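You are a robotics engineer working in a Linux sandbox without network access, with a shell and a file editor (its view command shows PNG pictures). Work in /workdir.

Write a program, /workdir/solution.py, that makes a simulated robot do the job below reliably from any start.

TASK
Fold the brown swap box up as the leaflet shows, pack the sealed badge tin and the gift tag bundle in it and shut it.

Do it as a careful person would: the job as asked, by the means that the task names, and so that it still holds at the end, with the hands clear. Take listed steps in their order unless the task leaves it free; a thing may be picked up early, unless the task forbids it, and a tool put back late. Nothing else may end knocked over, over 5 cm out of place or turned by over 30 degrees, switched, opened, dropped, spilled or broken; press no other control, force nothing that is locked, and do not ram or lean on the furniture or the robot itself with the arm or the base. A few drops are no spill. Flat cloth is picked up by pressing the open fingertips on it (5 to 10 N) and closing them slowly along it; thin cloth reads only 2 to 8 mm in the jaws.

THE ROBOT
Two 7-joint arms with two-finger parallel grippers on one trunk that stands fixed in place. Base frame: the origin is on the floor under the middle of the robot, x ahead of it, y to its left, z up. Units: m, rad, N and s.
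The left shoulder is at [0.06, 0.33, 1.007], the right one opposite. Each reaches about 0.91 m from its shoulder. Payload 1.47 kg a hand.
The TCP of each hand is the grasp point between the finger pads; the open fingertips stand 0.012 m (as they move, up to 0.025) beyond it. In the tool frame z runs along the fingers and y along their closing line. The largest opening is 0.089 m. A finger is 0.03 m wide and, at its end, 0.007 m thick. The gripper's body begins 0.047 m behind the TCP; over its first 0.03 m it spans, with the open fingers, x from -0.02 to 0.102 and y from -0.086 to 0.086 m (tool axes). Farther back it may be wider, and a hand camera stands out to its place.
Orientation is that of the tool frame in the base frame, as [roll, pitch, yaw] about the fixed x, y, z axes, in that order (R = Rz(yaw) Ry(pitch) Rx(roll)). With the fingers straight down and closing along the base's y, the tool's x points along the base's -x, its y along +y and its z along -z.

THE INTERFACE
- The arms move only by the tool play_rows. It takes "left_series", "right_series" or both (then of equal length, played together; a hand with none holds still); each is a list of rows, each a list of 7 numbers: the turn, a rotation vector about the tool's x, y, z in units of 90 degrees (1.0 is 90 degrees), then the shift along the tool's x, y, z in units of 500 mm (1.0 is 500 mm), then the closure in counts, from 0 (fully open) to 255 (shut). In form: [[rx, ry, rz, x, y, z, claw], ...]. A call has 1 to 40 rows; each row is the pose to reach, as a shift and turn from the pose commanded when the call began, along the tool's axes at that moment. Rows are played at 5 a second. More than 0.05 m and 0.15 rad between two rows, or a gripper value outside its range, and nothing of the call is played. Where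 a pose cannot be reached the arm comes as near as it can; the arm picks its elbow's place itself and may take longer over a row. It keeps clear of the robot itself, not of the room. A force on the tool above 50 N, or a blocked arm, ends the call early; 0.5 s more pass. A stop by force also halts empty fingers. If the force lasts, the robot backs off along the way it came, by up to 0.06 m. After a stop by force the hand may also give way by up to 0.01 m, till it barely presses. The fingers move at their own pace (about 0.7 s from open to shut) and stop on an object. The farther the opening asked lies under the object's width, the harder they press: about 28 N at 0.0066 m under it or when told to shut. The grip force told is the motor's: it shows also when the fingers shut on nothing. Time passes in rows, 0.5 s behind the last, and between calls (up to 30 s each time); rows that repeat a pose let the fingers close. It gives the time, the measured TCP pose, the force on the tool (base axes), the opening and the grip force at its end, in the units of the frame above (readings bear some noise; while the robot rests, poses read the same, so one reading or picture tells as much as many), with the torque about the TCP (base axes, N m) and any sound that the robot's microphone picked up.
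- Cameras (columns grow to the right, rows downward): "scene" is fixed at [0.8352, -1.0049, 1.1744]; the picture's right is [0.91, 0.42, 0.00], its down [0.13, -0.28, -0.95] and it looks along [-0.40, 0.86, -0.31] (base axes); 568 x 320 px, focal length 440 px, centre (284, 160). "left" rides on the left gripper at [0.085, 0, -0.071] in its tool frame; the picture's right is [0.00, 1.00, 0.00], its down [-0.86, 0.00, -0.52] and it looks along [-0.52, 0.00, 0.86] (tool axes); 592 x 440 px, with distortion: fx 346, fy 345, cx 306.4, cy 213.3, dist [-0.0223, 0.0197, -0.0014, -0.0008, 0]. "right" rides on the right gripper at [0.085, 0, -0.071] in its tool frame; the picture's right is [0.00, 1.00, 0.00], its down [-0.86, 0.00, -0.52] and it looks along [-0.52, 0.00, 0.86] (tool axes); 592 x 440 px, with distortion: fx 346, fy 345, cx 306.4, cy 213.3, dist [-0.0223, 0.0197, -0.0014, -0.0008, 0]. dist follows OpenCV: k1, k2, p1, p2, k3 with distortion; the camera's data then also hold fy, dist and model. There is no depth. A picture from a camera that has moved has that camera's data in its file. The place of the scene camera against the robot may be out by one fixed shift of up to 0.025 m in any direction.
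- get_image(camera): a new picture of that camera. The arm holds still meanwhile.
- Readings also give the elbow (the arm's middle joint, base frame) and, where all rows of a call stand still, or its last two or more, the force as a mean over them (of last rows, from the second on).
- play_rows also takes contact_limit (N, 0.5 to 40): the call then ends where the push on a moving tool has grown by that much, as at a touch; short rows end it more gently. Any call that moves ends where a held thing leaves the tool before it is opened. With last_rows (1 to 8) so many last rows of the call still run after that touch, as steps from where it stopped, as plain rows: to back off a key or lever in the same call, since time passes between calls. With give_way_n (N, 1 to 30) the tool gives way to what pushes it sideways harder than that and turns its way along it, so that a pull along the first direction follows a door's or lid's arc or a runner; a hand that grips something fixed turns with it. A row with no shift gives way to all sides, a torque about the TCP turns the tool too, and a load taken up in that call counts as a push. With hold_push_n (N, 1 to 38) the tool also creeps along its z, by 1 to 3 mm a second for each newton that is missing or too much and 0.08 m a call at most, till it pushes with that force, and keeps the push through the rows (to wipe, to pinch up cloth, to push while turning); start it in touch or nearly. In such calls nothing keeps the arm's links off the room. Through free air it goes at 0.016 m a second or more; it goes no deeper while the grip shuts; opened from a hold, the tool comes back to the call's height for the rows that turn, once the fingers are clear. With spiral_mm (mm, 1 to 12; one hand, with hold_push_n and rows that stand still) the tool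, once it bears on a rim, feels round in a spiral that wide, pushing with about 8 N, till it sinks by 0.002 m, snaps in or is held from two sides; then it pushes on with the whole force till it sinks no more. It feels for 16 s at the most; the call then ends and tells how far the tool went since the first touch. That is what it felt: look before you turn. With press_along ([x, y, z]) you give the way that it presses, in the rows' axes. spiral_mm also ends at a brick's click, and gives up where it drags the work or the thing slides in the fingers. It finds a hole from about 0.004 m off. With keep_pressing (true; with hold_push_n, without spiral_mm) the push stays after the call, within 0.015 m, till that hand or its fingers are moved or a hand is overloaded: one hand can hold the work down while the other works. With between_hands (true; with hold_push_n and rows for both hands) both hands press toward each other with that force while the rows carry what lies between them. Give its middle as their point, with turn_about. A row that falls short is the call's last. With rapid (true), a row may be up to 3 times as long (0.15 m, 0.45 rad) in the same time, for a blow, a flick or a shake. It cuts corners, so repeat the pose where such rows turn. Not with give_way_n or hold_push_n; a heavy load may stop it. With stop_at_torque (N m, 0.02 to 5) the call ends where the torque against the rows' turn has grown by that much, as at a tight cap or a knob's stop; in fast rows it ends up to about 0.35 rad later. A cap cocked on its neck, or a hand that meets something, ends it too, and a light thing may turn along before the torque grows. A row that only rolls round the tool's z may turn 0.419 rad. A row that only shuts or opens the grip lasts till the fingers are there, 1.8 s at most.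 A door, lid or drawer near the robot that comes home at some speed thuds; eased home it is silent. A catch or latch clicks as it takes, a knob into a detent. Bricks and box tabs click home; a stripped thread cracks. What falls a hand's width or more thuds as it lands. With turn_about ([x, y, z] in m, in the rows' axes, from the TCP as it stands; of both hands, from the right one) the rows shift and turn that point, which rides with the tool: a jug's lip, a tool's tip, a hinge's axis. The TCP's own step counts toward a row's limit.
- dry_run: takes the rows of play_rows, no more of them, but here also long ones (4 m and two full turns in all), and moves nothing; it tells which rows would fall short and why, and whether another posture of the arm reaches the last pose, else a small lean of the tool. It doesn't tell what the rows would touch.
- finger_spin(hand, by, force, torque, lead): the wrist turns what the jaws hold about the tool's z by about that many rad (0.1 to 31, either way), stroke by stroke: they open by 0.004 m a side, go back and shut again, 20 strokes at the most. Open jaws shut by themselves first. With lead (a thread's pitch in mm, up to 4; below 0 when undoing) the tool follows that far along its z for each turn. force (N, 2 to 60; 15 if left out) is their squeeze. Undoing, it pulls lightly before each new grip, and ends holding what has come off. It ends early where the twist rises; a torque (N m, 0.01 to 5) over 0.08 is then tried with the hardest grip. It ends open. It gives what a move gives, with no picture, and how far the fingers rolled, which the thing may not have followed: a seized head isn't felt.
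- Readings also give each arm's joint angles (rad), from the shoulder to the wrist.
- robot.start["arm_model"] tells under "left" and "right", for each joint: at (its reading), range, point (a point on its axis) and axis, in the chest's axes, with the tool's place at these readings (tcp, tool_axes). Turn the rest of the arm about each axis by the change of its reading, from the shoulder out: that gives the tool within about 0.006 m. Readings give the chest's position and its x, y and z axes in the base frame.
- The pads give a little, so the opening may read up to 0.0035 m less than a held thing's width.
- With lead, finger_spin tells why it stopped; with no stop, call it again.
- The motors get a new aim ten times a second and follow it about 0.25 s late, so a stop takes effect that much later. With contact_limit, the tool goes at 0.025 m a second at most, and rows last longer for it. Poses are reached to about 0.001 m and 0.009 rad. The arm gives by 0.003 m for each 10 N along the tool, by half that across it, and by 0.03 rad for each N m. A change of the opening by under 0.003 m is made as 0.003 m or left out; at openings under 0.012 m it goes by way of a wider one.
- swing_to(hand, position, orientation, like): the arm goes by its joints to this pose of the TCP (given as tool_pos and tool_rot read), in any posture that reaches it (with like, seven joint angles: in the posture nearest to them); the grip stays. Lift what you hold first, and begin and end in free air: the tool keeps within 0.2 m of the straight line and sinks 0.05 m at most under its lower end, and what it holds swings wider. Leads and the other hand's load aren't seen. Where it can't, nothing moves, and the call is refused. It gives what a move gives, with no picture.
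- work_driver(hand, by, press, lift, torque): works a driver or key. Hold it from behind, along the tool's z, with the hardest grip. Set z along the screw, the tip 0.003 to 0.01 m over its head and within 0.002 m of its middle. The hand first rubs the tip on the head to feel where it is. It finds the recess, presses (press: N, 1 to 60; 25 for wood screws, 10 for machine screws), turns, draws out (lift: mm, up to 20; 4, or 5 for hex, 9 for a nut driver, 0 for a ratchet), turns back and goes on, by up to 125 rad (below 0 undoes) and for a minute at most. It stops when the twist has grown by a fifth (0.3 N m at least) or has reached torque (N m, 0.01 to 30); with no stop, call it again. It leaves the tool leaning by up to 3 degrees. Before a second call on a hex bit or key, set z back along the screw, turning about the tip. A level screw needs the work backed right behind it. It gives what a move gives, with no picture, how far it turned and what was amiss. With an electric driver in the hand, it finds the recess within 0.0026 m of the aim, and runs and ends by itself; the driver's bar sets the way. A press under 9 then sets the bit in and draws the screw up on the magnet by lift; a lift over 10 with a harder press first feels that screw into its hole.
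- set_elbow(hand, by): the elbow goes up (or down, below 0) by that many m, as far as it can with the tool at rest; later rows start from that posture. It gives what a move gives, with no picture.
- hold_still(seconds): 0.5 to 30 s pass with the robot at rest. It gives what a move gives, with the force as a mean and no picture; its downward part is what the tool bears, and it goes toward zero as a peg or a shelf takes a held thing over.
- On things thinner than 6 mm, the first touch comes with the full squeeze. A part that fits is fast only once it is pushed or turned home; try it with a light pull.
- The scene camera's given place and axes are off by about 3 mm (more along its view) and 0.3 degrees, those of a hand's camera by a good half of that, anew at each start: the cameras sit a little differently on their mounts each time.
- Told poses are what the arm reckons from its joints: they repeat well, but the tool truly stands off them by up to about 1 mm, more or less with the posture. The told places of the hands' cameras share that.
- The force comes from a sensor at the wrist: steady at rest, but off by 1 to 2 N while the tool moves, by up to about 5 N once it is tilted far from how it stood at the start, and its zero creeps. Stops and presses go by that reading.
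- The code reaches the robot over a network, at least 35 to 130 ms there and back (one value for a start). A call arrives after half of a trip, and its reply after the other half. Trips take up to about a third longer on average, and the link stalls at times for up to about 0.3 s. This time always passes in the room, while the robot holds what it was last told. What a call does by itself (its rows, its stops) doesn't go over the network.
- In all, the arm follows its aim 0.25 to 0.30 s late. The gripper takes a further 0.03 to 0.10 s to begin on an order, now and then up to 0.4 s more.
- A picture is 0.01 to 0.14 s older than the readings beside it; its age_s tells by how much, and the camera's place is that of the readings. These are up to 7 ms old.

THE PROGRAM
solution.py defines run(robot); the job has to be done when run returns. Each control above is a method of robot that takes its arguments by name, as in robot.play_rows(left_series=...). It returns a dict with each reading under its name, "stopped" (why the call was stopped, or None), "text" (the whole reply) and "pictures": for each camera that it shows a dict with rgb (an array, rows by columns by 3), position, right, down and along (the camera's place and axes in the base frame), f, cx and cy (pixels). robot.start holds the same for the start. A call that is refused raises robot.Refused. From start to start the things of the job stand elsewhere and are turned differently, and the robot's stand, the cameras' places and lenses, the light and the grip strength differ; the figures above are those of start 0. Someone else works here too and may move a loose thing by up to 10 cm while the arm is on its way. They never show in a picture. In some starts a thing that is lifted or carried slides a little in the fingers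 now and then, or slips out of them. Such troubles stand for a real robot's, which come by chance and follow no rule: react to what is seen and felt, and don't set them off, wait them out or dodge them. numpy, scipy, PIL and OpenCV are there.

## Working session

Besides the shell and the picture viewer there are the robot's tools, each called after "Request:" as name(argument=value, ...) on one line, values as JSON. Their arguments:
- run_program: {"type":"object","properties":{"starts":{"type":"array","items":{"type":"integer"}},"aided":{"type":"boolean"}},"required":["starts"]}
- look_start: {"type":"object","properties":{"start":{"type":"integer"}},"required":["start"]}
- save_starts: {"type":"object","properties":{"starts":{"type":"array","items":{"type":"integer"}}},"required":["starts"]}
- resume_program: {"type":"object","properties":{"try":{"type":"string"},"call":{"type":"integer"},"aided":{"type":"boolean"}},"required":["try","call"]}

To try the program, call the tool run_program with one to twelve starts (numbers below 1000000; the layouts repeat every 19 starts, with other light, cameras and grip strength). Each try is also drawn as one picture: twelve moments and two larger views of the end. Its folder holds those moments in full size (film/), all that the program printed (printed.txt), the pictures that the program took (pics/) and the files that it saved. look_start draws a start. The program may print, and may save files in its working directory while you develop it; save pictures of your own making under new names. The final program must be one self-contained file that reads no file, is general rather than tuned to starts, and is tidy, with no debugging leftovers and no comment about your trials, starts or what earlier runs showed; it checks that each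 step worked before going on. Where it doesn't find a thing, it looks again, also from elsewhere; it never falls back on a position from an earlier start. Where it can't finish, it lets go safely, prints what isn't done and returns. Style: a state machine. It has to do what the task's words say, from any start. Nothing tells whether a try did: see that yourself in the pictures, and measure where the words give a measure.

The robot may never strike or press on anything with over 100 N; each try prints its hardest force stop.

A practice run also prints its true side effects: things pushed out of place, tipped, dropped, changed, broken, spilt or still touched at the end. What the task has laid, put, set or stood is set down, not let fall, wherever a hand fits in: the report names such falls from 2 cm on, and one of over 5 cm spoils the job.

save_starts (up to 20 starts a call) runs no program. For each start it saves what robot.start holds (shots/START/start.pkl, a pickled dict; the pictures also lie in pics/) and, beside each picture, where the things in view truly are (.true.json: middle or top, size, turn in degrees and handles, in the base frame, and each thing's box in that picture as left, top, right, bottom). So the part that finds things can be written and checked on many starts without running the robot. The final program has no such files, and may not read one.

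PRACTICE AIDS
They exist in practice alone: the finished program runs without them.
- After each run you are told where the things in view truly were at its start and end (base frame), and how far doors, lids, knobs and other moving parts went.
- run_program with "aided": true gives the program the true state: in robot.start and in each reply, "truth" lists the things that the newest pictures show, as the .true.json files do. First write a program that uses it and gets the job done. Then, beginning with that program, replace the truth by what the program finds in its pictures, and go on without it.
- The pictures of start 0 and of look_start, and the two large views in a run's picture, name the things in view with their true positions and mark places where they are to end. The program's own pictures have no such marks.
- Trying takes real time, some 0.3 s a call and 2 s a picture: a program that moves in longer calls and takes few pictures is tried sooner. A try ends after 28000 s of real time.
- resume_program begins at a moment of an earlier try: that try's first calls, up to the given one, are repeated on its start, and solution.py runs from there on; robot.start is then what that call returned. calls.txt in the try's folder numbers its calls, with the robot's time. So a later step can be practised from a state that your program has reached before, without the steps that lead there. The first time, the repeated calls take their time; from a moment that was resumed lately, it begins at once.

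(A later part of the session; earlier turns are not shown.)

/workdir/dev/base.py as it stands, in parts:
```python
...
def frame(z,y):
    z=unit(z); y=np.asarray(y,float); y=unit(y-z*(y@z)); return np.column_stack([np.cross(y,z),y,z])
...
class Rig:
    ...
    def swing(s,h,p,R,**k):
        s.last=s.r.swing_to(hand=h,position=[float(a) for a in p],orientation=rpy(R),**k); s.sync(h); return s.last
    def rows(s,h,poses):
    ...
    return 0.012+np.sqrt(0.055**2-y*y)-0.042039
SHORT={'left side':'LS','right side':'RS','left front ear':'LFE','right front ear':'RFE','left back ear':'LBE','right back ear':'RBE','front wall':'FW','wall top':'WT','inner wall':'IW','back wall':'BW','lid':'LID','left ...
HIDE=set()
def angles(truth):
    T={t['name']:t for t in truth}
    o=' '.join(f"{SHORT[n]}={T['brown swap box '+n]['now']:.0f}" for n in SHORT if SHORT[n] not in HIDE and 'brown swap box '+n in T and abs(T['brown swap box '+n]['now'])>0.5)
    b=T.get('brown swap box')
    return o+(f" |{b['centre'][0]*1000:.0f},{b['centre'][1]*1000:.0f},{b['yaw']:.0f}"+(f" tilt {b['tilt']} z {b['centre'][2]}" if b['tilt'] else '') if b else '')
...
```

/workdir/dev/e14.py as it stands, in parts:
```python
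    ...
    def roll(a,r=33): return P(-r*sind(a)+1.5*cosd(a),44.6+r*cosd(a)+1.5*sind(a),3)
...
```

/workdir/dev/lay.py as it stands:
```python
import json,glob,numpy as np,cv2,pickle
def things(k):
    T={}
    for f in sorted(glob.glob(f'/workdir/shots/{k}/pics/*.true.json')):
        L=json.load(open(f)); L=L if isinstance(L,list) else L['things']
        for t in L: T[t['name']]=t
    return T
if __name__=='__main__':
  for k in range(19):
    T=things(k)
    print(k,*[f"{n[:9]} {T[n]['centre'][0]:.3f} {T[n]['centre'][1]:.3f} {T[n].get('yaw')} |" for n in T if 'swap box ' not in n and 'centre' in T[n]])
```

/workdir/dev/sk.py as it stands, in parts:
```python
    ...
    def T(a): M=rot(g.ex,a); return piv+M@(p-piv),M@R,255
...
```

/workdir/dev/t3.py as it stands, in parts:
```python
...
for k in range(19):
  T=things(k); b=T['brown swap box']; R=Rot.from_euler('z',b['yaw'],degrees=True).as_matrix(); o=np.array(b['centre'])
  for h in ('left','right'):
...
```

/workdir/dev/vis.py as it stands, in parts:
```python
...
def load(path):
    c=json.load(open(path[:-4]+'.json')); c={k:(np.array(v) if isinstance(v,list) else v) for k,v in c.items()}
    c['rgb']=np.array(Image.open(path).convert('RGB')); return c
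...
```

```bash
cd /workdir/dev; cat > t4.py <<'E'
import numpy as np,cv2,glob
from PIL import Image
fs=['/workdir/runs/058_start6/pics/006_right.png','/workdir/runs/058_start16/pics/006_right.png','/workdir/runs/024_start10/pics/160_right.png','/workdir/runs/051_start10/pics/349_left.png']
rows=[]
for f in fs:
    a=cv2.GaussianBlur(np.array(Image.open(f).convert('RGB')).astype(np.float32),(0,0),0.8)+4
    L=np.log(a); u=L[...,0]-L[...,1]; v=L[...,1]-L[...,2]
    # scatter
    H=np.histogram2d(v.ravel(),u.ravel(),bins=220,range=[[-0.3,1.1],[-0.3,1.4]])[0]
    H=cv2.resize(np.clip(np.log1p(H)*35,0,255).astype(np.uint8)[::-1],(592,440),interpolation=cv2.INTER_NEAREST)
    for x in np.arange(-0.2,1.4,0.2): H[:,int((x+0.3)/1.7*592)][::4]=120
    for y in np.arange(-0.2,1.1,0.2): H[439-int((y+0.3)/1.4*440)][::4]=120
    g=lambda x,lo,hi: np.clip((x-lo)/(hi-lo)*255,0,255).astype(np.uint8)
    rows.append(np.hstack([g(u,0,1),g(v,0,0.8),H]))
Image.fromarray(np.vstack(rows)).resize((1332,1320)).save('/workdir/pics/s.png')
E
python3 t4.py
```

```text
(no output)
```

View /workdir/pics/s.png

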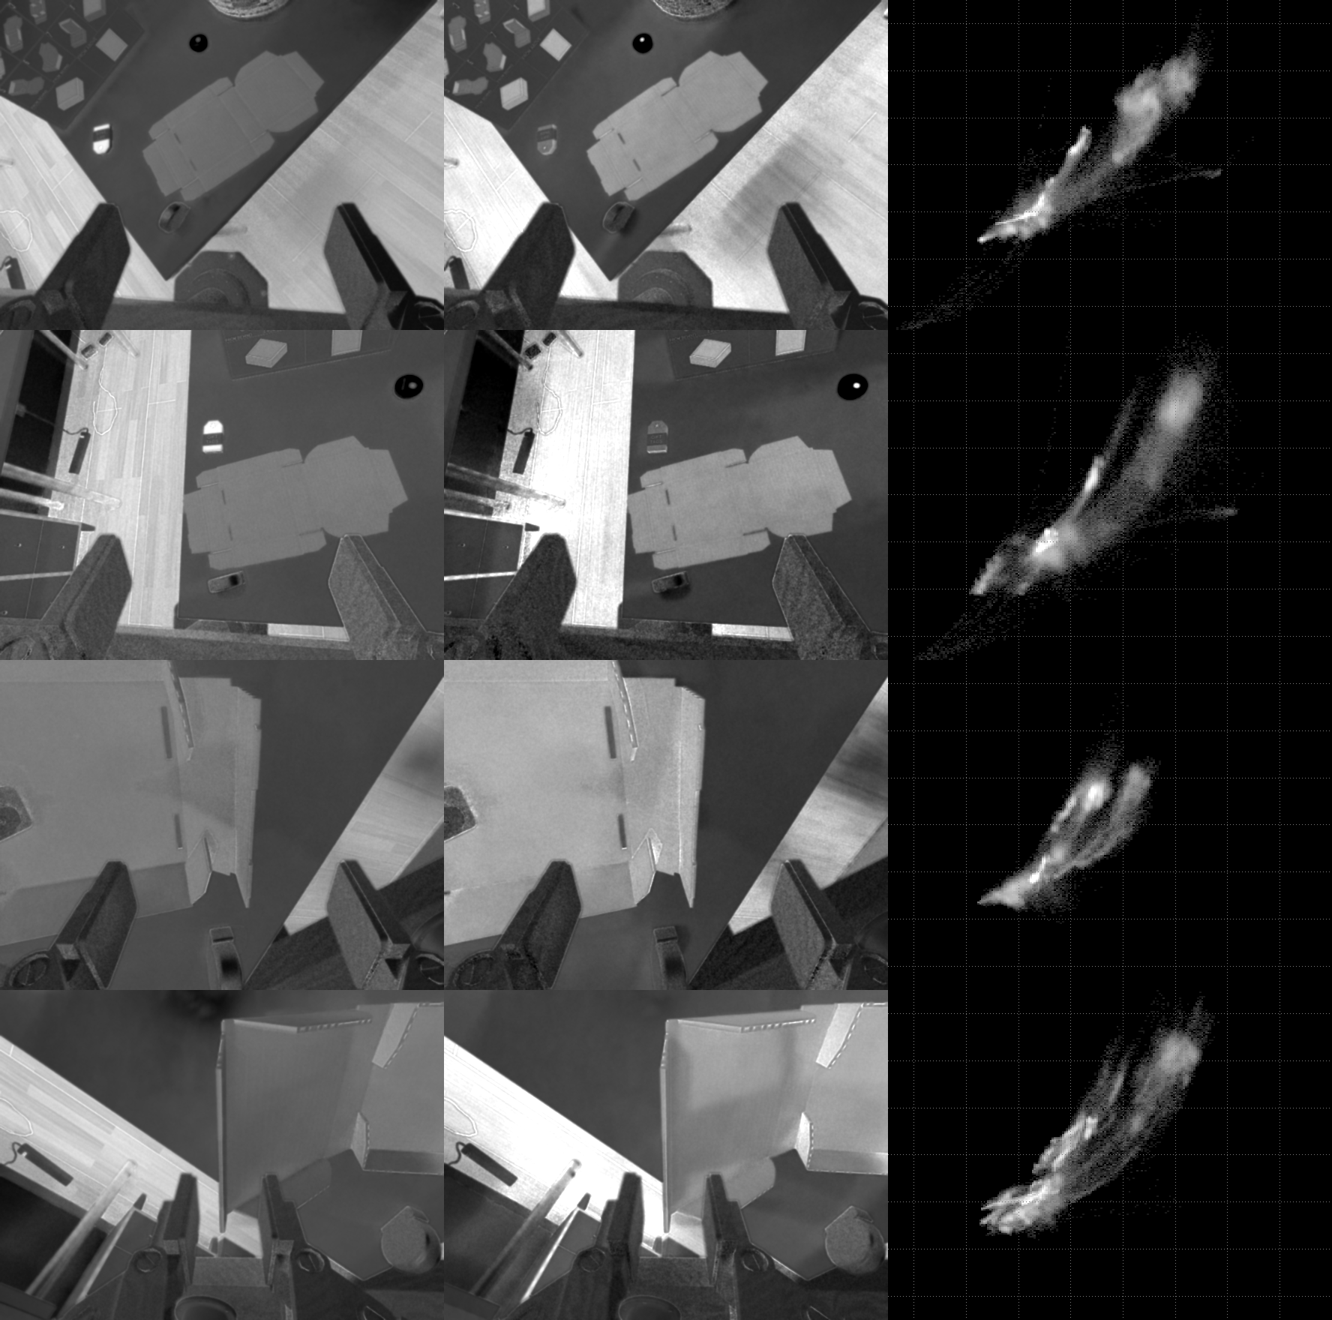

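```bash
mkdir -p /workdir/dev/src; cd /workdir/dev/src; cat > p0_head.py <<'E'
"""Fold the swap box as its leaflet shows, pack the tin and the tags, and shut it.

Lengths on the box are in mm and angles in degrees; the base frame is in m. The box
frame has its origin under the middle of the box's floor, y toward the lid, z up.
"""
import itertools
from collections import namedtuple

import cv2
import numpy as np
from scipy import ndimage
from scipy.spatial.transform import Rotation

HANDS = ("left", "right")
X, Y, Z = np.eye(3)
TABLE_Z = 0.735


class Trouble(Exception):
    """A step did not go as it should."""


# ---------------------------------------------------------------- geometry

def sind(a):
    return np.sin(np.radians(a))


def cosd(a):
    return np.cos(np.radians(a))


def polar(a):
    return np.array([cosd(a), sind(a)])


def wrap(a):
    return (a + 180) % 360 - 180


def norm(v):
    return np.linalg.norm(v, axis=-1)


def dot(a, b):
    return (a * b).sum(-1)


def unit(v):
    v = np.asarray(v, float)
    return v / np.maximum(norm(v), 1e-9)[..., None]


def across(v, axis):
    """The part of v at right angles to a unit axis."""
    return v - axis * dot(v, axis)[..., None]


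def turn(axis, angle):
    """Rotation matrices about an axis, for one angle or many."""
    return Rotation.from_rotvec(np.multiply.outer(np.radians(angle), axis)).as_matrix()


def rotvec(R):
    return Rotation.from_matrix(R).as_rotvec()
E
cat > p1_box.py <<'E'


# ---------------------------------------------------------------- the blank

Panel = namedtuple("Panel", "parent hinge outward outline")
THICK = 3.0


def _panels():
    """The flat blank. A name ending in - or + lies on that side of the box's x."""
    def both(*half):
        return np.array(list(half) + [(-x, y) for x, y in reversed(half)], float)

    panels = {
        "floor": Panel(None, 0, Z, both((76.5, -76.5), (76.5, 76.5))),
        "front": Panel("floor", 76.5, -Y, both((76.5, -76.5), (76.5, -119.6))),
        "rim": Panel("front", 119.6, -Y, both((74, -119.6), (74, -126.5))),
        "inner": Panel("rim", 126.5, -Y, both((73, -126.5), (70, -166), (60, -166), (58, -169),
                                              (26, -169), (24, -166))),
        "back": Panel("floor", 76.5, Y, both((76.5, 76.5), (76.5, 119.6))),
        "lid": Panel("back", 119.6, Y, both((72, 119.6), (72, 262.6))),
        "flap": Panel("lid", 262.6, Y, both((66, 262.6), (55, 297))),
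    }
    halves = {
        "side": ("floor", 76.5, X, [(76.5, -73.2), (120, -73.2), (120, 73.2), (76.5, 73.2)]),
        "front ear": ("side", 73.2, -Y, [(78.5, -73.2), (118, -73.2), (118, -110), (108, -127.5),
                                         (78.5, -127.5)]),
        "back ear": ("side", 73.2, Y, [(78.5, 73.2), (118, 73.2), (118, 103), (108, 122), (78.5, 122)]),
        "wing": ("lid", 72, X, [(72, 125), (88, 135), (99, 149), (105, 165), (105, 242), (72, 256)]),
    }
    for s in (-1, 1):
        for name, (parent, hinge, outward, outline) in halves.items():
            parent = parent if parent in panels else sided(parent, s)
            panels[sided(name, s)] = Panel(parent, hinge, outward * [s, 1, 1], np.array(outline) * [s, 1])
    return panels


def sided(name, s):
    return name + ("+" if s > 0 else "-")


def along_outline(outline, step):
    """Points spaced along a polygon, and the direction of its edge at each."""
    points, directions = [], []
    for a, b in zip(outline, np.roll(outline, -1, 0)):
        n = max(1, round(norm(b - a) / step))
        points += [a + (b - a) * (i + 0.5) / n for i in range(n)]
        directions += [unit(b - a)] * n
    return np.array(points), np.array(directions)


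def both_faces(points):
    return np.vstack([np.c_[points, np.full(len(points), z)] for z in (0, THICK)])


PANELS = _panels()
HINGES = [name for name in PANELS if name != "floor"]
CORNERS = {name: both_faces(p.outline) for name, p in PANELS.items()}
EDGE_POINTS = {name: both_faces(along_outline(p.outline, 5)[0]) for name, p in PANELS.items()}
EDGE_AHEAD = {name: both_faces(sum(along_outline(p.outline, 5))) for name, p in PANELS.items()}


class Box:
    """The box's place on the table and the angles of its creases."""

    def __init__(self, x=0.0, y=0.0, yaw=0.0, z=TABLE_Z, **angles):
        self.state = {"x": x, "y": y, "yaw": yaw, "z": z, **dict.fromkeys(HINGES, 0.0), **angles}

    def __getitem__(self, name):
        return self.state[name]

    def but(self, changes):
        return Box(**{**self.state, **changes})

    @property
    def origin(self):
        return np.array([self["x"], self["y"], self["z"]])

    @property
    def axes(self):
        return turn(Z, self["yaw"])

    def to_base(self, points):
        return self.origin + np.asarray(points) @ self.axes.T / 1000

    def to_box(self, points):
        return (points - self.origin) @ self.axes * 1000

    def folded(self, flat):
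        """Where points given on the flat panels now lie, by panel, in the box frame."""
        frames = {None: (np.eye(3), np.zeros(3))}
        for name, panel in PANELS.items():
            R, t = frames[panel.parent]
            if panel.parent:
                n, a = panel.outward, self[name]
                fold = (np.eye(3) + (cosd(a) - 1) * (np.outer(n, n) + np.outer(Z, Z))
                        + sind(a) * (np.outer(Z, n) - np.outer(n, Z)))
                pivot = n * panel.hinge + Z * THICK / 2
                R, t = R @ fold, t + R @ (pivot - fold @ pivot)
            frames[name] = R, t
        return [points @ frames[name][0].T + frames[name][1] for name, points in flat.items()]

    def cloud(self, flat=EDGE_POINTS):
        return self.to_base(np.vstack(self.folded(flat)))
E
cat > p2_vision.py <<'E'


# ---------------------------------------------------------------- pictures

class View:
    """One picture of a hand camera, straightened and sorted by colour."""

    def __init__(self, hand, picture):
        self.hand = hand
        self.eye = np.array(picture["position"], float)
        self.axes = np.column_stack([picture[k] for k in ("right", "down", "along")])
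        self.focal = np.array([picture["f"], picture.get("fy", picture["f"])], float)
        self.centre = np.array([picture["cx"], picture["cy"]], float)
        K = np.array([[self.focal[0], 0, self.centre[0]], [0, self.focal[1], self.centre[1]], [0, 0, 1]])
        dist = np.array(picture.get("dist", [0] * 5), float)
        rgb = cv2.undistort(np.asarray(picture["rgb"], np.float32), K, dist)
        self.shape = rgb.shape[:2]
        self.log = np.log(cv2.GaussianBlur(rgb, (0, 0), 0.7) + 4)
        light, red, yellow = self.log[..., 1], -np.diff(self.log)[..., 0], -np.diff(self.log)[..., 1]
        white = (light > np.percentile(light, 98) - 0.5) & (yellow < 0.36) & (red < 0.48) & (red > 0.1)
        if white.sum() < 500:
            raise Trouble("the picture shows no table")
        light, red, yellow = (c - np.median(c[white]) for c in (light, red, yellow))
        self.light = light
        self.blue = (red < -0.3) & (yellow < -0.25) & (light > -2.2)
        self.red = (red - yellow > 0.4) & (red > 0.45) & (light > -1.5)
        rusty = np.clip((red - 0.6 * yellow - 0.06) / 0.07, 0, 1)
        self.card = np.clip(yellow / 0.26, 0, 1) * (1 - rusty)
        self.rusty = (rusty > 0.5) & (yellow > 0.13) & ~self.red
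        self.pale = (yellow < 0.12) & (np.abs(red) < 0.25) & (light > -0.75)
        dark = (light < -0.75) & (yellow < 0.15) | (light < -1.7)
        self.hidden = grown(shrunk(dark, 1), 4) | grown(self.blue | self.red, 3)

    def project(self, points, error):
        """Pixels and depths of points, given the error of the camera's mount (mm and degrees)."""
        local = ((points - self.eye) @ self.axes - error[:3] / 1000) @ turn(error[3:], 1.0)
        depth = local[..., 2]
        return local[..., :2] / np.maximum(depth, 0.02)[..., None] * self.focal + self.centre, depth

    def sample(self, image, pixels, outside=0.0):
        order = 0 if image.dtype == bool else 1
        return ndimage.map_coordinates(image, [pixels[..., 1], pixels[..., 0]], order=order, cval=outside)


def disc(radius):
    return cv2.getStructuringElement(cv2.MORPH_ELLIPSE, (2 * radius + 1,) * 2)


def grown(mask, radius):
    return cv2.dilate(mask.astype(np.uint8), disc(radius)) > 0


def shrunk(mask, radius):
    return cv2.erode(mask.astype(np.uint8), disc(radius)) > 0


def paint(shape, panels):
    """The silhouette of panels, each given by the pixels of its two faces' corners."""
    mask = np.zeros(shape, np.uint8)
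    for corners in panels:
        low, high = np.split(np.round(np.clip(corners, -1e4, 1e4) * 16).astype(np.int32), 2)
        rims = np.stack([low, np.roll(low, 1, 0), np.roll(high, 1, 0), high], 1)
        for polygon in (low, high, *rims):
            cv2.fillPoly(mask, [polygon], 1, shift=4)
    return mask


class Eyes:
    """Finds the box in pictures by fitting its silhouette."""

    def __init__(self):
        self.error = {hand: np.zeros(6) for hand in HANDS}

    def pixels(self, view, points):
        return view.project(points, self.error[view.hand])[0]

    def seen(self, view, image, points, outside=0.0):
        return view.sample(image, self.pixels(view, points), outside)

    def silhouette(self, view, box, scale=1.0):
        shape = tuple(round(n * scale) for n in view.shape)
        return paint(shape, [(self.pixels(view, box.to_base(c)) + 0.5) * scale - 0.5 for c in box.folded(CORNERS)])

    def search(self, views, box, reach, yaws):
        """The best place for the box, folded as it is, within reach of where it was thought to be."""
        cell, half = 0.004, 85
        n = round(reach / cell)
        steps = np.arange(-n - half, n + half + 1) * cell
        plane = box.origin + steps[None, :, None] * X + steps[:, None, None] * Y
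        evidence = [self.seen(v, np.where(v.hidden, 0, 2 * v.card - 1), plane).astype(np.float32) for v in views]
        best = (-np.inf,)
        for yaw in yaws:
            score = 0
            panels = [box.but({"yaw": yaw}).to_base(c) for c in box.folded(CORNERS)]
            for view, image in zip(views, evidence):
                rays = [(c - view.eye) / np.maximum(view.eye[2] - c[:, 2:], 0.05) for c in panels]
                cast = [view.eye + r * (view.eye[2] - box["z"]) - box.origin for r in rays]
                shape = paint((2 * half + 1,) * 2, [c[:, :2] / cell + half for c in cast]) > 0
                score = score + cv2.matchTemplate(image, (2 * shape - grown(shape, 3)).astype(np.float32), cv2.TM_CCORR)
            _, value, _, (i, j) = cv2.minMaxLoc(score)
            best = max(best, (value, box["x"] + (i - n) * cell, box["y"] + (j - n) * cell, yaw))
        return box.but(dict(zip(("x", "y", "yaw"), best[1:])))

    def scan(self, views, box, name, angles):
        """The angle of one crease at which the silhouette covers the card best."""
        small = [cv2.resize(np.where(v.hidden, 0, 2 * v.card - 1), None, fx=0.5, fy=0.5, interpolation=cv2.INTER_AREA)
                 for v in views]
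        scores = [sum((self.silhouette(v, box.but({name: a}), 0.5) * e).sum() for v, e in zip(views, small))
                  - 0.3 * abs(a - box[name]) for a in angles]
        return box.but({name: float(angles[np.argmax(scores)])})

    def edges(self, view, box, reach):
        """Silhouette points that show: their index, outward normal, and how far out the card's edge lies."""
        at = self.pixels(view, box.cloud())
        normal = unit(self.pixels(view, box.cloud(EDGE_AHEAD)) - at)[:, ::-1] * [1, -1]
        fine = self.silhouette(view, box, 3) > 0
        index, at, normal = np.tile(np.arange(len(at)), 2), np.vstack([at, at]), np.vstack([normal, -normal])
        keep = np.ones(len(at), bool)
        for out, wanted in ((-1.5, True), (0.7, False), (2, False), (4, False)):
            keep &= view.sample(fine, (at + normal * out) * 3 + 1) == wanted
        for out in (-3, 0, 3):
            keep &= ~view.sample(view.hidden, at + normal * out, True)
        index, at, normal = index[keep], at[keep], normal[keep]
        steps = np.arange(-reach - 2, reach + 2.1, 0.5)
        line = at[:, None] + normal[:, None] * steps[:, None]
        profile = view.sample(view.card, line)
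        drop = -ndimage.gaussian_filter1d(profile, 2.0, axis=1, order=1, mode="nearest") * 6
        drop[view.sample(view.hidden, line, True)] = 0
        peak = 3 + np.argmax((drop * (1 - 0.4 * np.abs(steps) / reach))[:, 3:-3], axis=1)
        a, b, c = (drop[np.arange(len(at)), peak + k] for k in (-1, 0, 1))
        offset = steps[peak] + np.clip(0.25 * (a - c) / np.minimum(a - 2 * b + c, -1e-6), -0.5, 0.5) + EDGE_BIAS
        return index, normal, np.where(b > 0.35, offset, np.nan)

    def fit(self, views, box, slack, calibrate=False):
        """Refine the quantities named in slack, each expected within its slack of its value.

        Returns the box, the share of its outline that matches, and each quantity's uncertainty.
        """
        names = list(slack)
        hands = HANDS if calibrate else ()
        sigma = np.array([slack[n] for n in names] + [2, 2, 3, 0.25, 0.25, 0.25] * len(hands), float)
        prior = np.concatenate([[box[n] for n in names], *[np.zeros(6) for _ in hands]])
        value = np.concatenate([prior[:len(names)], *[self.error[h] for h in hands]])

        def unpack(values):
            errors = dict(zip(hands, values[len(names):].reshape(-1, 6)))
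            return box.but(dict(zip(names, values))), {**self.error, **errors}

        def outline(values, found):
            guess, errors = unpack(values)
            cloud = guess.cloud()
            return np.concatenate([dot(v.project(cloud[i], errors[v.hand])[0], normal)
                                   for v, (i, normal, _) in zip(views, found)])

        for reach in (16, 12, 8, 5, 3, 3):
            guess, self.error = unpack(value)
            found = [self.edges(v, guess, reach) for v in views]
            miss = np.concatenate([f[2] for f in found])
            here = outline(value, found)
            J = np.column_stack([(outline(value + d, found) - here) * 100 for d in np.diag(sigma / 100)])
            step = np.zeros(len(value))
            for _ in range(6):
                left = np.nan_to_num(miss - J @ step, nan=1e3)
                weight = 0.4 / (1 + (left / (reach / 3)) ** 2) ** 2
                H = J.T @ (J * weight[:, None]) + np.eye(len(value))
                step = np.linalg.solve(H, J.T @ (weight * np.nan_to_num(miss)) + (prior - value) / sigma)
            value = value + step * sigma
        guess, self.error = unpack(value)
        match = (np.abs(left) < 1.5).sum() / max(len(left), 60)
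        return guess, match, dict(zip(names, sigma * np.sqrt(np.diag(np.linalg.inv(H)))))


EDGE_BIAS = 0.0
E
cd ..; cat > off.py <<'E'
import sys,glob,json,time,pickle
from PIL import Image
SRC='/workdir/dev/src/'
exec(''.join(open(f).read() for f in sorted(glob.glob(SRC+'p*.py'))))
NAME={'left side':'side-','right side':'side+','left front ear':'front ear-','right front ear':'front ear+','left back ear':'back ear-','right back ear':'back ear+','front wall':'front','wall top':'rim','inner wall':'inner','back wall':'back','lid':'lid','left lid wing':'wing-','right lid wing':'wing+','lid flap':'flap'}
def loadpic(f):
    c=json.load(open(f[:-4]+'.json')); c['rgb']=np.array(Image.open(f).convert('RGB')); return c
def loadview(f):
    c=loadpic(f); v=View(f[:-4].split('_')[-1],c); v.rgb=c['rgb']; v.file=f; return v
def runpics(run,start=False):
    d=sorted(glob.glob(f'/workdir/runs/{run}'))[-1]
    return [f for f in sorted(glob.glob(d+'/pics/*.png')) if 'scene' not in f and (start or '000_' not in f)]
def truebox(T):
    b=T['brown swap box']; c=np.array(b['centre']); a=np.radians(b['yaw'])
    loc={'left side':(-76.5,0),'right side':(76.5,0),'front wall':(0,-76.5),'back wall':(0,76.5)}
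    A=[(0,0)];B=[c[:2]]
    for n,l in loc.items():
        if 'brown swap box '+n in T: A.append(l);B.append(T['brown swap box '+n]['pivot'][:2])
    A=np.array(A)/1000;B=np.array(B); ma=A.mean(0);mb=B.mean(0)
    if len(A)>=4:
        a0=A-ma;b0=B-mb; a2=np.arctan2((a0[:,0]*b0[:,1]-a0[:,1]*b0[:,0]).sum(),(a0*b0).sum()); a+=0.5*((a2-a+np.pi)%(2*np.pi)-np.pi)
    o=mb-turn(Z,np.degrees(a))[:2,:2]@ma
    return Box(o[0],o[1],np.degrees(a),**{v:T['brown swap box '+k]['now'] for k,v in NAME.items() if 'brown swap box '+k in T})
def overlay(eyes,v,box,reach=3,z=2):
    im=np.clip(np.exp(v.log)-4,0,255).astype(np.uint8); im[v.hidden]=im[v.hidden]//2+np.array([0,0,70],np.uint8)
    im=cv2.resize(im,None,fx=z,fy=z,interpolation=cv2.INTER_CUBIC)
    i,n,o=eyes.edges(v,box,reach); p=eyes.pixels(v,box.cloud())[i]
    for a,b in zip(p,o): cv2.circle(im,tuple(np.round((a+0.5)*z-0.5).astype(int).tolist()),1,(0,255,0) if abs(b)<1.5 else (255,0,0),-1)
    return im
def tile(ims,cols,out='/workdir/pics/s.png',scale=1):
    h=max(m.shape[0] for m in ims);w=max(m.shape[1] for m in ims);M=np.zeros((h*((len(ims)+cols-1)//cols),w*cols,3),np.uint8)
    for k,m in enumerate(ims): M[(k//cols)*h:(k//cols)*h+m.shape[0],(k%cols)*w:(k%cols)*w+m.shape[1]]=m
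    if scale!=1: M=cv2.resize(M,None,fx=scale,fy=scale,interpolation=cv2.INTER_AREA)
    Image.fromarray(M).save(out)
E
cat > t5.py <<'E'
exec(open('off.py').read())
from lay import things
np.set_printoptions(precision=2,suppress=True,linewidth=200)
acc=[]
for k in (6,16,8,13):
    V=[loadview(f) for f in runpics(f'058_start{k}')]
    e=Eyes(); t=time.time()
    b=e.search(V[:2],Box(0.55,-0.1),0.45,np.arange(0,360,5)); t1=time.time()
    b,m,s=e.fit(V,b,{'x':0.02,'y':0.02,'yaw':5,'z':0.003},calibrate=True)
    tb=truebox(things(k))
    print(k,'%.1f %.1f'%(t1-t,time.time()-t1),'match %.2f'%m,(b.origin-tb.origin)*1000,round(wrap(b['yaw']-tb['yaw']),2),e.error)
    xs=np.arange(-135,135,0.4);ys=np.arange(310,-185,-0.4);P=b.to_base(np.stack([*np.meshgrid(xs,ys),np.full((len(ys),len(xs)),3.)],-1))
    for v in V[3:5]+V[6:]:
        ok=~e.seen(v,v.hidden,P,True); im=np.stack([e.seen(v,np.exp(v.log[...,c]),P) for c in range(3)],-1); im/=np.median(im[400:700,200:400])/120
        acc.append(np.where(ok[...,None],im,np.nan))
im=np.nan_to_num(np.nanmedian(acc,0)).clip(0,255).astype(np.uint8); im2=im.copy()
for p in PANELS.values(): cv2.polylines(im2,[np.round(np.c_[(p.outline[:,0]+135)/0.4,(310-p.outline[:,1])/0.4]).astype(np.int32)],True,(0,0,255),1)
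tile([im,im2],2)
E
python3 t5.py 2>&1 | grep -v Warn
```

```text
6 0.3 0.3 match 0.95 [-0.51  0.82 -1.25] -0.03 {'left': array([-3.63, -2.13,  0.89, -0.37,  0.14,  0.  ]), 'right': array([ 2.42,  0.75,  1.66,  0.03, -0.08, -0.28])}
16 0.3 0.3 match 0.90 [-1.04  1.79  1.78] -0.09 {'left': array([-1.34,  0.45, -2.25, -0.08,  0.13, -0.16]), 'right': array([ 0.99, -1.08,  1.29, -0.19, -0.13, -0.23])}
8 0.3 0.3 match 0.97 [-0.76  0.39 -0.26] 0.05 {'left': array([-1.65, -0.45, -2.16,  0.1 ,  0.31,  0.08]), 'right': array([-2.5 , -1.16,  3.49, -0.16,  0.31, -0.03])}
13 0.3 0.3 match 0.93 [ 1.37 -0.09 -1.26] -0.75 {'left': array([ 0.93,  0.7 ,  2.08, -0.08, -0.15,  0.21]), 'right': array([ 1.21,  1.47,  6.28,  0.2 , -0.11,  0.16])}
```

View /workdir/pics/s.png

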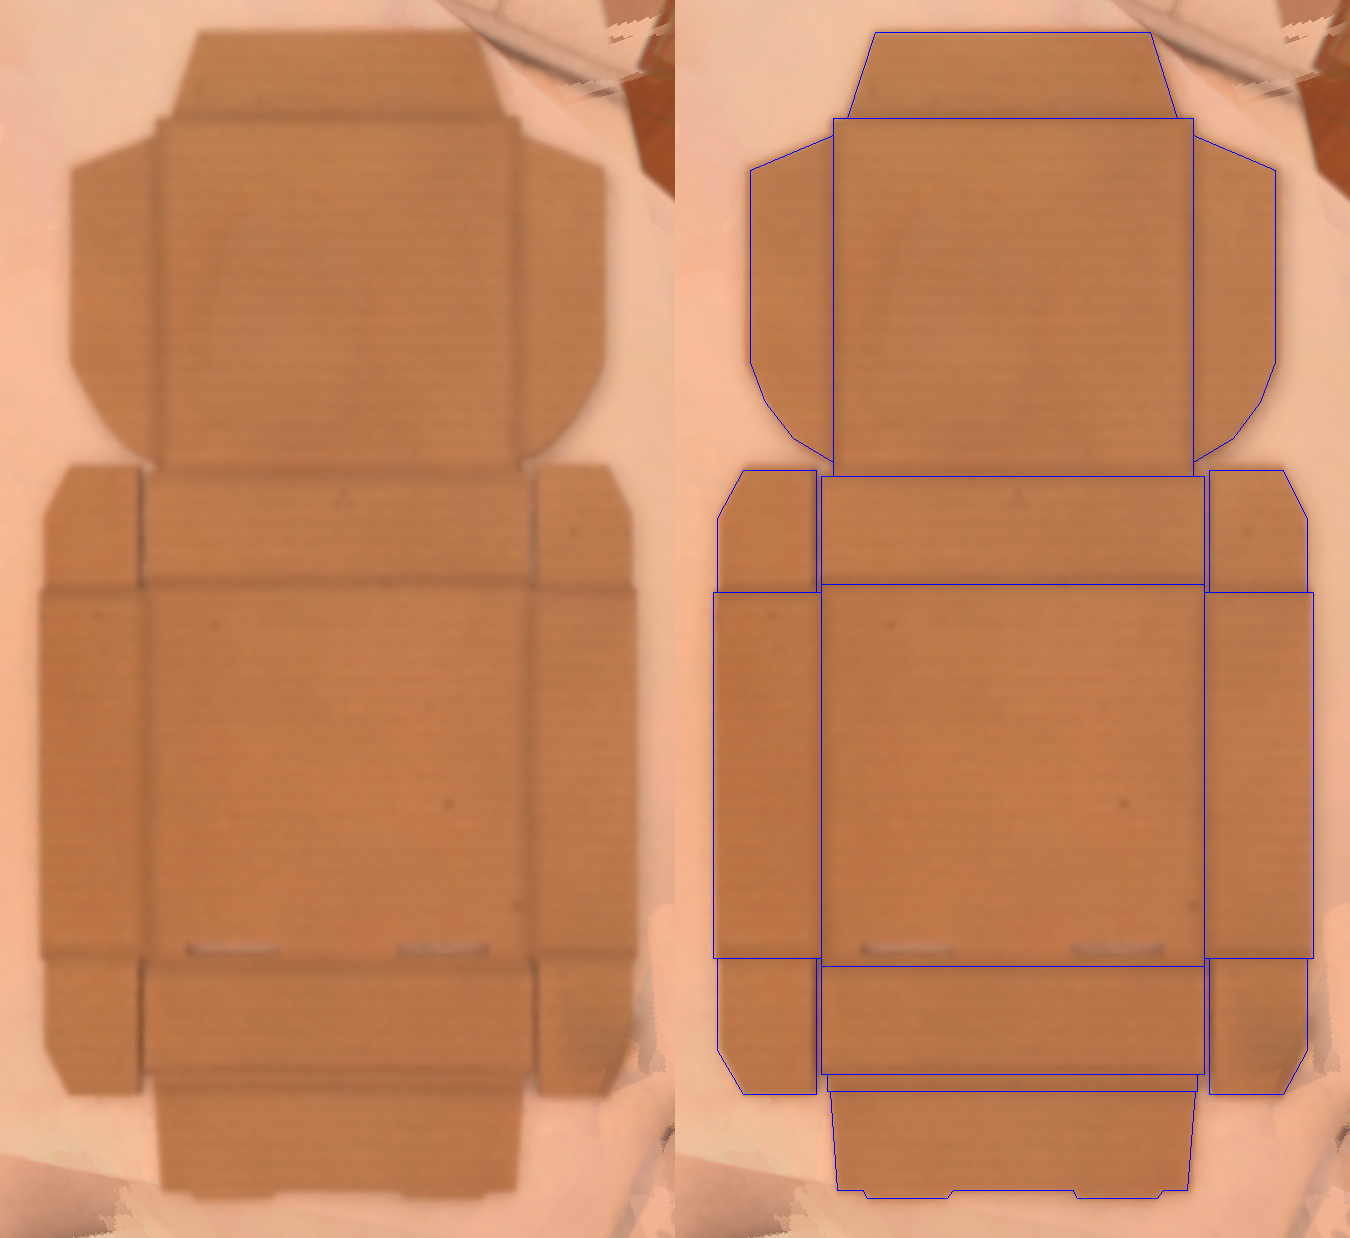

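```bash
cd /workdir/dev; python3 - <<'E'
exec(open('off.py').read())
from lay import things
np.set_printoptions(precision=1,suppress=True,linewidth=200)
from collections import defaultdict
S=defaultdict(list);C=defaultdict(list)
for k in range(19):
    T=things(k); b=truebox(T)
    for n,v in NAME.items():
        t=T.get('brown swap box '+n)
        if t: S[v].append(t.get('size',[0,0,0])); C[v].append(np.r_[b.to_box(np.array(t['centre']))[:2],b.to_box(np.array(t['pivot']))[:2]])
print(T['brown swap box'],T['gift tag bundle'],T['sealed badge tin'],sep='\n')
for v in S: print(v,np.mean(S[v],0)*1000,np.mean(C[v],0))
E
cat >> t5.py <<'E'
g=np.nan_to_num(np.nanmedian(acc,0)); lum=g[...,1]; ch=np.log(g[...,1]+1)-np.log(g[...,2]+1)
def prof(img,fix,lo,hi,axis,span=8):
    t=np.arange(lo,hi,0.1); out=0
    for f in np.linspace(fix-span,fix+span,9):
        x,y=(t,np.full_like(t,f)) if axis=='x' else (np.full_like(t,f),t)
        out=out+ndimage.map_coordinates(img,[(310-y)/0.4,(x+135)/0.4],order=1)
    return t,out/9
def edge(fix,c,axis,span=4):
    t,p=prof(ch,fix,c-5,c+5,axis,span); m=(p[:10].mean()+p[-10:].mean())/2; return t[np.argmin(np.abs(p-m))]
def crease(fix,c,axis):
    t,p=prof(lum,fix,c-4,c+4,axis,25); return t[np.argmin(ndimage.gaussian_filter1d(p,8))]
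print('creases y',[round(crease(0,c,'y'),1) for c in (-76.5,76.5,119.6,262.6)],'x',[round(crease(0,c,'x'),1) for c in (-76.5,76.5)],[round(crease(200,c,'x'),1) for c in (-72,72)])
for n,f,c in (('side',0,120),('fear',-92,118),('bear',88,118),('wing',205,105),('IWa',-135,72.5),('IWb',-158,70.6),('flapa',270,63.6),('flapb',290,57)): print(n,round(edge(f,-c,'x'),1),round(edge(f,c,'x'),1))
for n,f,c in (('tab',42,-169),('IW',0,-166),('flap',20,297),('fear',92,-127.5),('bear',100,122),('wingA',80,252.6),('wingB',98,245)): print(n,round(edge(-f,c,'y'),1),round(edge(f,c,'y'),1))
for y,c in ((130,82),(135,88),(142,94),(150,99.5),(160,103.5)): print('curve',y,round(edge(y,-c,'x',0),1),round(edge(y,c,'x',0),1))
for y,c in ((108,115.5),(118,110),(-114,115.7),(-124,110)): print('ch',y,round(edge(y,-c,'x',0),1),round(edge(y,c,'x',0),1))
E
python3 t5.py 2>&1 | grep -v -i -e Warn -e nanmed | tail -22
```

```text
{'name': 'brown swap box', 'centre': [0.536, 0.009, 0.736], 'size': [0.153, 0.153, 0.003], 'yaw': -31.0, 'tilt': 0, 'foot_top_z': [0.735, 0.738], 'box': [197, 199, 314, 264]}
{'name': 'gift tag bundle', 'centre': [0.432, 0.191, 0.743], 'size': [0.048, 0.08, 0.017], 'yaw': 62.0, 'tilt': 0, 'foot_top_z': [0.735, 0.752], 'box': [219, 167, 255, 189]}
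{'name': 'sealed badge tin', 'centre': [0.719, -0.08, 0.743], 'size': [0.054, 0.054, 0.017], 'yaw': -81.0, 'tilt': 0, 'foot_top_z': [0.735, 0.752], 'box': [333, 253, 368, 282]}
side- [0. 0. 0.] [-98.3  -0.  -76.5   0. ]
side+ [0. 0. 0.] [98.1 -0.2 76.5 -0.1]
front ear- [0. 0. 0.] [ -97.9 -100.2  -98.9  -73.2]
back ear- [0. 0. 0.] [-97.8  97.6 -98.7  73.2]
back ear+ [0. 0. 0.] [97.9 97.5 98.8 73. ]
front [0. 0. 0.] [  0.  -98.3  -0.  -76.5]
back [0. 0. 0.] [ 0.1 98.2 -0.  76.6]
lid [0. 0. 0.] [ -0.  191.1   0.1 119.5]
wing- [0. 0. 0.] [-88.3 194.  -71.9 191.2]
wing+ [0. 0. 0.] [ 88.2 194.   71.9 191.2]
flap [0. 0. 0.] [ -0.  279.7   0.2 262.5]
front ear+ [0. 0. 0.] [  97.8 -100.6   98.6  -73.3]
rim [0. 0. 0.] [  -0.2 -123.2   -0.  -119.6]
inner [0. 0. 0.] [  -0.3 -147.8   -0.2 -126.5]
bear -116.9 117.0
wing -106.2 106.7
IWa -72.3 73.1
IWb -70.7 71.4
flapa -64.1 64.5
flapb -57.1 57.4
tab -169.6 -169.3
IW -166.4 -166.4
flap 297.5 297.5
fear -128.4 -128.3
bear 123.5 123.8
wingA 253.0 253.0
wingB 245.8 246.4
curve 130 -82.8 82.1
curve 135 -88.2 88.4
curve 142 -93.5 93.6
curve 150 -98.9 98.6
curve 160 -103.9 103.7
ch 108 -115.3 114.9
ch 118 -110.1 109.5
ch -114 -114.3 115.8
ch -124 -109.3 110.3
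```

```bash
cd /workdir/dev; python3 t5.py 2>&1 | grep -e creases -e side -e fear; python3 - <<'E'
import re
s=open('src/p1_box.py').read()
s=s.replace("both((73, -126.5), (70, -166), (60, -166), (58, -169),\n                                              (26, -169), (24, -166))","both((73, -126.5), (70, -166), (60, -166), (58, -169),\n                                              (26, -169), (24, -166))")
s=s.replace("[(78.5, -73.2), (118, -73.2), (118, -110), (108, -127.5),\n                                         (78.5, -127.5)]","[(78.5, -73.2), (117, -73.2), (117, -110), (107.5, -127.8),\n                                         (78.5, -127.8)]")
s=s.replace("[(78.5, 73.2), (118, 73.2), (118, 103), (108, 122), (78.5, 122)]","[(78.5, 73.2), (117, 73.2), (117, 103), (107, 123), (78.5, 123)]")
s=s.replace("[(72, 125), (88, 135), (99, 149), (105, 165), (105, 242), (72, 256)]","[(72, 125), (82, 130), (93, 142), (106, 165), (106, 242), (72, 256)]")
s=s.replace("(120, -73.2), (120, 73.2)","(119.6, -73.2), (119.6, 73.2)")
open('src/p1_box.py','w').write(s)
E
sed -i 's/^EDGE_BIAS = 0.0/EDGE_BIAS = -0.2/' src/p2_vision.py; python3 t5.py 2>&1 | grep -v -i -e Warn -e nanmed | head -12
```

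```text
creases y [np.float64(-75.5), np.float64(77.9), np.float64(121.7), np.float64(263.9)] x [np.float64(-76.8), np.float64(76.6)] [np.float64(-71.9), np.float64(71.4)]
side -119.0 119.0
fear -117.0 117.9
fear -128.4 -128.3
6 0.3 0.3 match 0.98 [-0.4   0.55 -1.67] -0.05 {'left': array([-3.89, -1.91,  1.33, -0.33,  0.17,  0.03]), 'right': array([ 1.56,  0.73,  1.86,  0.04,  0.03, -0.21])}
16 0.3 0.3 match 0.99 [-1.29  1.33  0.99] -0.11 {'left': array([-1.22,  0.45, -1.98, -0.07,  0.1 , -0.08]), 'right': array([-0.09, -1.65,  1.83, -0.26,  0.03, -0.24])}
8 0.3 0.3 match 0.98 [-0.85  0.17 -0.76] 0.08 {'left': array([-0.74, -0.89, -2.44,  0.04,  0.25, -0.04]), 'right': array([-1.88, -0.43,  3.68, -0.12,  0.28, -0.02])}
13 0.3 0.3 match 0.98 [ 1.5   0.1  -1.59] -0.68 {'left': array([ 0.32, -0.05,  2.49, -0.14, -0.11,  0.19]), 'right': array([ 1.95,  1.09,  7.18,  0.19, -0.17,  0.15])}
creases y [np.float64(-75.7), np.float64(77.7), np.float64(121.6), np.float64(263.8)] x [np.float64(-76.8), np.float64(76.4)] [np.float64(-71.9), np.float64(71.4)]
side -119.2 119.1
fear -117.3 117.6
bear -117.1 117.2
wing -106.4 106.5
IWa -72.4 73.0
IWb -70.8 71.5
flapa -64.4 64.3
```

```bash
cd /workdir/dev; python3 - <<'E'
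s=open('src/p1_box.py').read()
s=s.replace("(70, -166), (60, -166), (58, -169),\n                                              (26, -169), (24, -166))","(70, -166.7), (60, -166.7),\n                                              (58, -169.7), (26, -169.7), (24, -166.7))")
s=s.replace("-127.8","-128.5").replace("(117, 103), (107, 123), (78.5, 123)","(117, 102), (107, 122.3), (78.5, 122.3)").replace("(55, 297)","(55, 296.4)")
s=s.replace("[(72, 125), (82, 130), (93, 142), (106, 165), (106, 242), (72, 256)]","[(72, 124), (82, 129), (93, 141), (106, 164), (106, 241), (72, 255)]")
open('src/p1_box.py','w').write(s)
E
cat > src/p3_room.py <<'E'


# ---------------------------------------------------------------- the table and what stands on it

Kind = namedtuple("Kind", "colour width length height")
KINDS = {"tags": Kind("red", 48, 80, 17), "tin": Kind("blue", 54, 54, 17)}
Thing = namedtuple("Thing", "kind centre yaw")


def spot_thing(eyes, views, kind, floor_z=TABLE_Z):
    """The tin or the tags, known by colour and size; None if no picture shows the whole of it."""
    spec, cell = KINDS[kind], 0.001
    top = floor_z + spec.height / 1000
    sightings = []
    for view in views:
        mask = getattr(view, spec.colour)
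        blobs, _ = ndimage.label(grown(mask, 1))
        found = []
        for label, region in enumerate(ndimage.find_objects(blobs), 1):
            rows, columns = np.nonzero(mask[region] & (blobs[region] == label))
            if len(rows) >= 20:
                pixels = np.c_[columns + region[1].start, rows + region[0].start]
                found.append(view.on_plane(pixels, eyes.error[view.hand], top)[:, :2] / cell)
        # The band round the tags cuts their colour in two, so pairs of patches are tried as well.
        for patches in [*itertools.combinations(found, 1), *itertools.combinations(found, 2)]:
            if norm(patches[0][0] - patches[-1][0]) > 2 * spec.length:
                continue
            points = np.vstack(patches).astype(np.float32)
            middle, sides, angle = cv2.minAreaRect(points)
            centre = np.array([middle[0] * cell, middle[1] * cell, top])
            distance = norm(centre - view.eye)
            misfit = abs(min(sides) - spec.width) + abs(max(sides) - spec.length)
            covered = len(points) * (distance / view.focal[0] / cell) ** 2 / (spec.width * spec.length)
            if misfit < 20 and covered > 0.25 and distance < 1.1:
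                yaw = angle + (90 if sides[0] > sides[1] else 0)
                sightings.append((misfit + 40 * distance, Thing(kind, centre, yaw)))
    if not sightings:
        return None
    support = [sum(norm(a.centre - b.centre) < 0.02 for _, b in sightings) for _, a in sightings]
    return min(zip(support, sightings), key=lambda s: s[1][0] - 10 * s[0])[1][1]


class Room:
    """Where the table is bare, and how far any point is from what stands on it."""

    CELL = 0.008
    CORNER = np.array([0.1, -1.0, TABLE_Z])
    SIZE = (130, 210, 50)

    def __init__(self, eyes, views, box, things):
        cells = self.CORNER + np.indices((*self.SIZE[:2], 1))[:, :, :, 0].transpose(1, 2, 0) * self.CELL
        table = floor = np.zeros(self.SIZE[:2], bool)
        clear = []
        for view in views:
            bare, wood = self.bare_pixels(eyes, view, box)
            table = table | eyes.seen(view, bare, cells)
            floor = floor | eyes.seen(view, wood, cells)
            clear.append(bare | wood)
        for thing in things:
            table |= norm((cells - thing.centre)[..., :2]) < KINDS[thing.kind].length / 2000 + 0.015
        hull = cv2.convexHull(np.argwhere(table)[:, ::-1].astype(np.int32))
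        self.table = cv2.fillConvexPoly(np.zeros(table.shape, np.uint8), hull, 1) > 0
        standing = ~table & ~grown(floor, 1) & (cells[..., 0] > 0.22) & (self.table | (cells[..., 0] > 0.5))
        standing = grown(shrunk(standing, 1), 1)
        column = cells[standing][:, None] + Z * self.CELL * np.arange(self.SIZE[2])[:, None]
        empty = np.any([eyes.seen(view, mask, column) for view, mask in zip(views, clear)], axis=0)
        solid = np.zeros(self.SIZE, bool)
        solid[standing] = np.cumsum(empty[:, 1:], axis=1)[:, np.r_[0, :self.SIZE[2] - 1]] < 2
        self.height = solid.sum(2) * self.CELL
        self.distance = (ndimage.distance_transform_edt(~solid) - ndimage.distance_transform_edt(solid)) * self.CELL
        self.inset = (ndimage.distance_transform_edt(self.table) - ndimage.distance_transform_edt(~self.table)) * self.CELL

    @staticmethod
    def bare_pixels(eyes, view, box):
        """The even table top that joins on to the blank, with the blank; and the wooden floor."""
        slope = np.hypot(*np.gradient(view.light))
        even = view.pale & (slope < max(0.025, 3.5 * np.median(slope[view.pale])))
        blank = grown(eyes.silhouette(view, box), 2) & ~view.hidden
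        parts, _ = ndimage.label(shrunk(even, 4))
        joined = np.isin(parts, np.setdiff1d(parts[grown(blank, 10)], 0))
        return grown(joined, 6) | blank, grown(shrunk(grown(view.rusty, 1), 6), 6)

    def lookup(self, field, points):
        index = ((points - self.CORNER) / self.CELL)[..., :field.ndim]
        return ndimage.map_coordinates(field, np.moveaxis(index, -1, 0), order=1, mode="nearest")

    def clearance(self, points):
        return self.lookup(self.distance, points) + np.maximum(0, points[..., 2] - TABLE_Z - self.SIZE[2] * self.CELL)

    def on_table(self, points):
        """How far inside the table's edge points lie."""
        return self.lookup(self.inset, points)
E
python3 - <<'E'
s=open('/workdir/dev/src/p2_vision.py').read()
s=s.replace('''    def sample(self, image''','''    def on_plane(self, pixels, error, z):
        """The points at height z that these pixels show."""
        rays = np.c_[(pixels - self.centre) / self.focal, np.ones(len(pixels))] @ turn(error[3:], 1.0).T @ self.axes.T
        eye = self.eye + self.axes @ error[:3] / 1000
        return eye + rays * (z - eye[2]) / np.minimum(rays[:, 2:], -1e-3)

    def sample(self, image''')
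open('/workdir/dev/src/p2_vision.py','w').write(s)
E
cat >> off.py <<'E'
def mapimg(room,box=None,z=3):
    im=np.zeros(room.table.shape+(3,),np.uint8); im[room.table]=90
    h=room.height; c=cv2.applyColorMap(np.clip(h/0.4*255,0,255).astype(np.uint8),cv2.COLORMAP_JET)[...,::-1]; im[h>0]=c[h>0]
    im=cv2.resize(im,None,fx=z,fy=z,interpolation=cv2.INTER_NEAREST)
    px=lambda P: np.round((((np.atleast_2d(P)-room.CORNER)/room.CELL+0.5)*z)[:,1::-1]).astype(np.int32)
    for b,col in (box or []):
        for c in b.folded(CORNERS): cv2.polylines(im,[px(b.to_base(c))],True,col,1)
    return im,px
E
cat > t6.py <<'E'
exec(open('off.py').read())
from lay import things
np.set_printoptions(precision=1,suppress=True,linewidth=200)
ims=[]
for k in (6,16,8,13):
    V=[loadview(f) for f in runpics(f'058_start{k}')]
    e=Eyes(); 
    b=e.search(V[:2],Box(0.55,-0.1),0.45,np.arange(0,360,5))
    b,m,s=e.fit(V,b,{'x':0.02,'y':0.02,'yaw':5},calibrate=True); T=things(k); tb=truebox(T); t=time.time()
    th=[spot_thing(e,V,n) for n in KINDS]
    print(k,(b.origin-tb.origin)*1000,[((a.centre-T[n]['centre'])*1000,round((a.yaw-T[n]['yaw']+90)%180-90)) if a else None for a,n in zip(th,('gift tag bundle','sealed badge tin'))],time.time()-t)
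    r=Room(e,V,b,[a for a in th if a]); print(time.time()-t)
    im,px=mapimg(r,[(b,(255,200,0))],4); ims.append(im[::-1,::-1])
tile(ims,2)
E
python3 t6.py
```

```text
6 [-0.4  0.   0. ] [(array([0.3, 0.4, 9. ]), 0), (array([-3.3, -0.4,  9. ]), -5)] 0.019402265548706055
0.5179202556610107
16 [-0.9  0.4  0. ] [(array([-1.5, -0.3,  9. ]), 1), (array([-4.2,  5.6,  9. ]), 87)] 0.019603252410888672
0.4627556800842285
8 [-0.6  0.7  0. ] [(array([-0.1,  1.7,  6. ]), 0), (array([-1.2,  2.5,  9. ]), -54)] 0.02131485939025879
0.5100545883178711
13 [ 1.  -0.7  0. ] [(array([ 1.3, -1.6,  9. ]), 0), (array([-0.4, -3.2,  9. ]), 37)] 0.020574331283569336
0.4255340099334717
```

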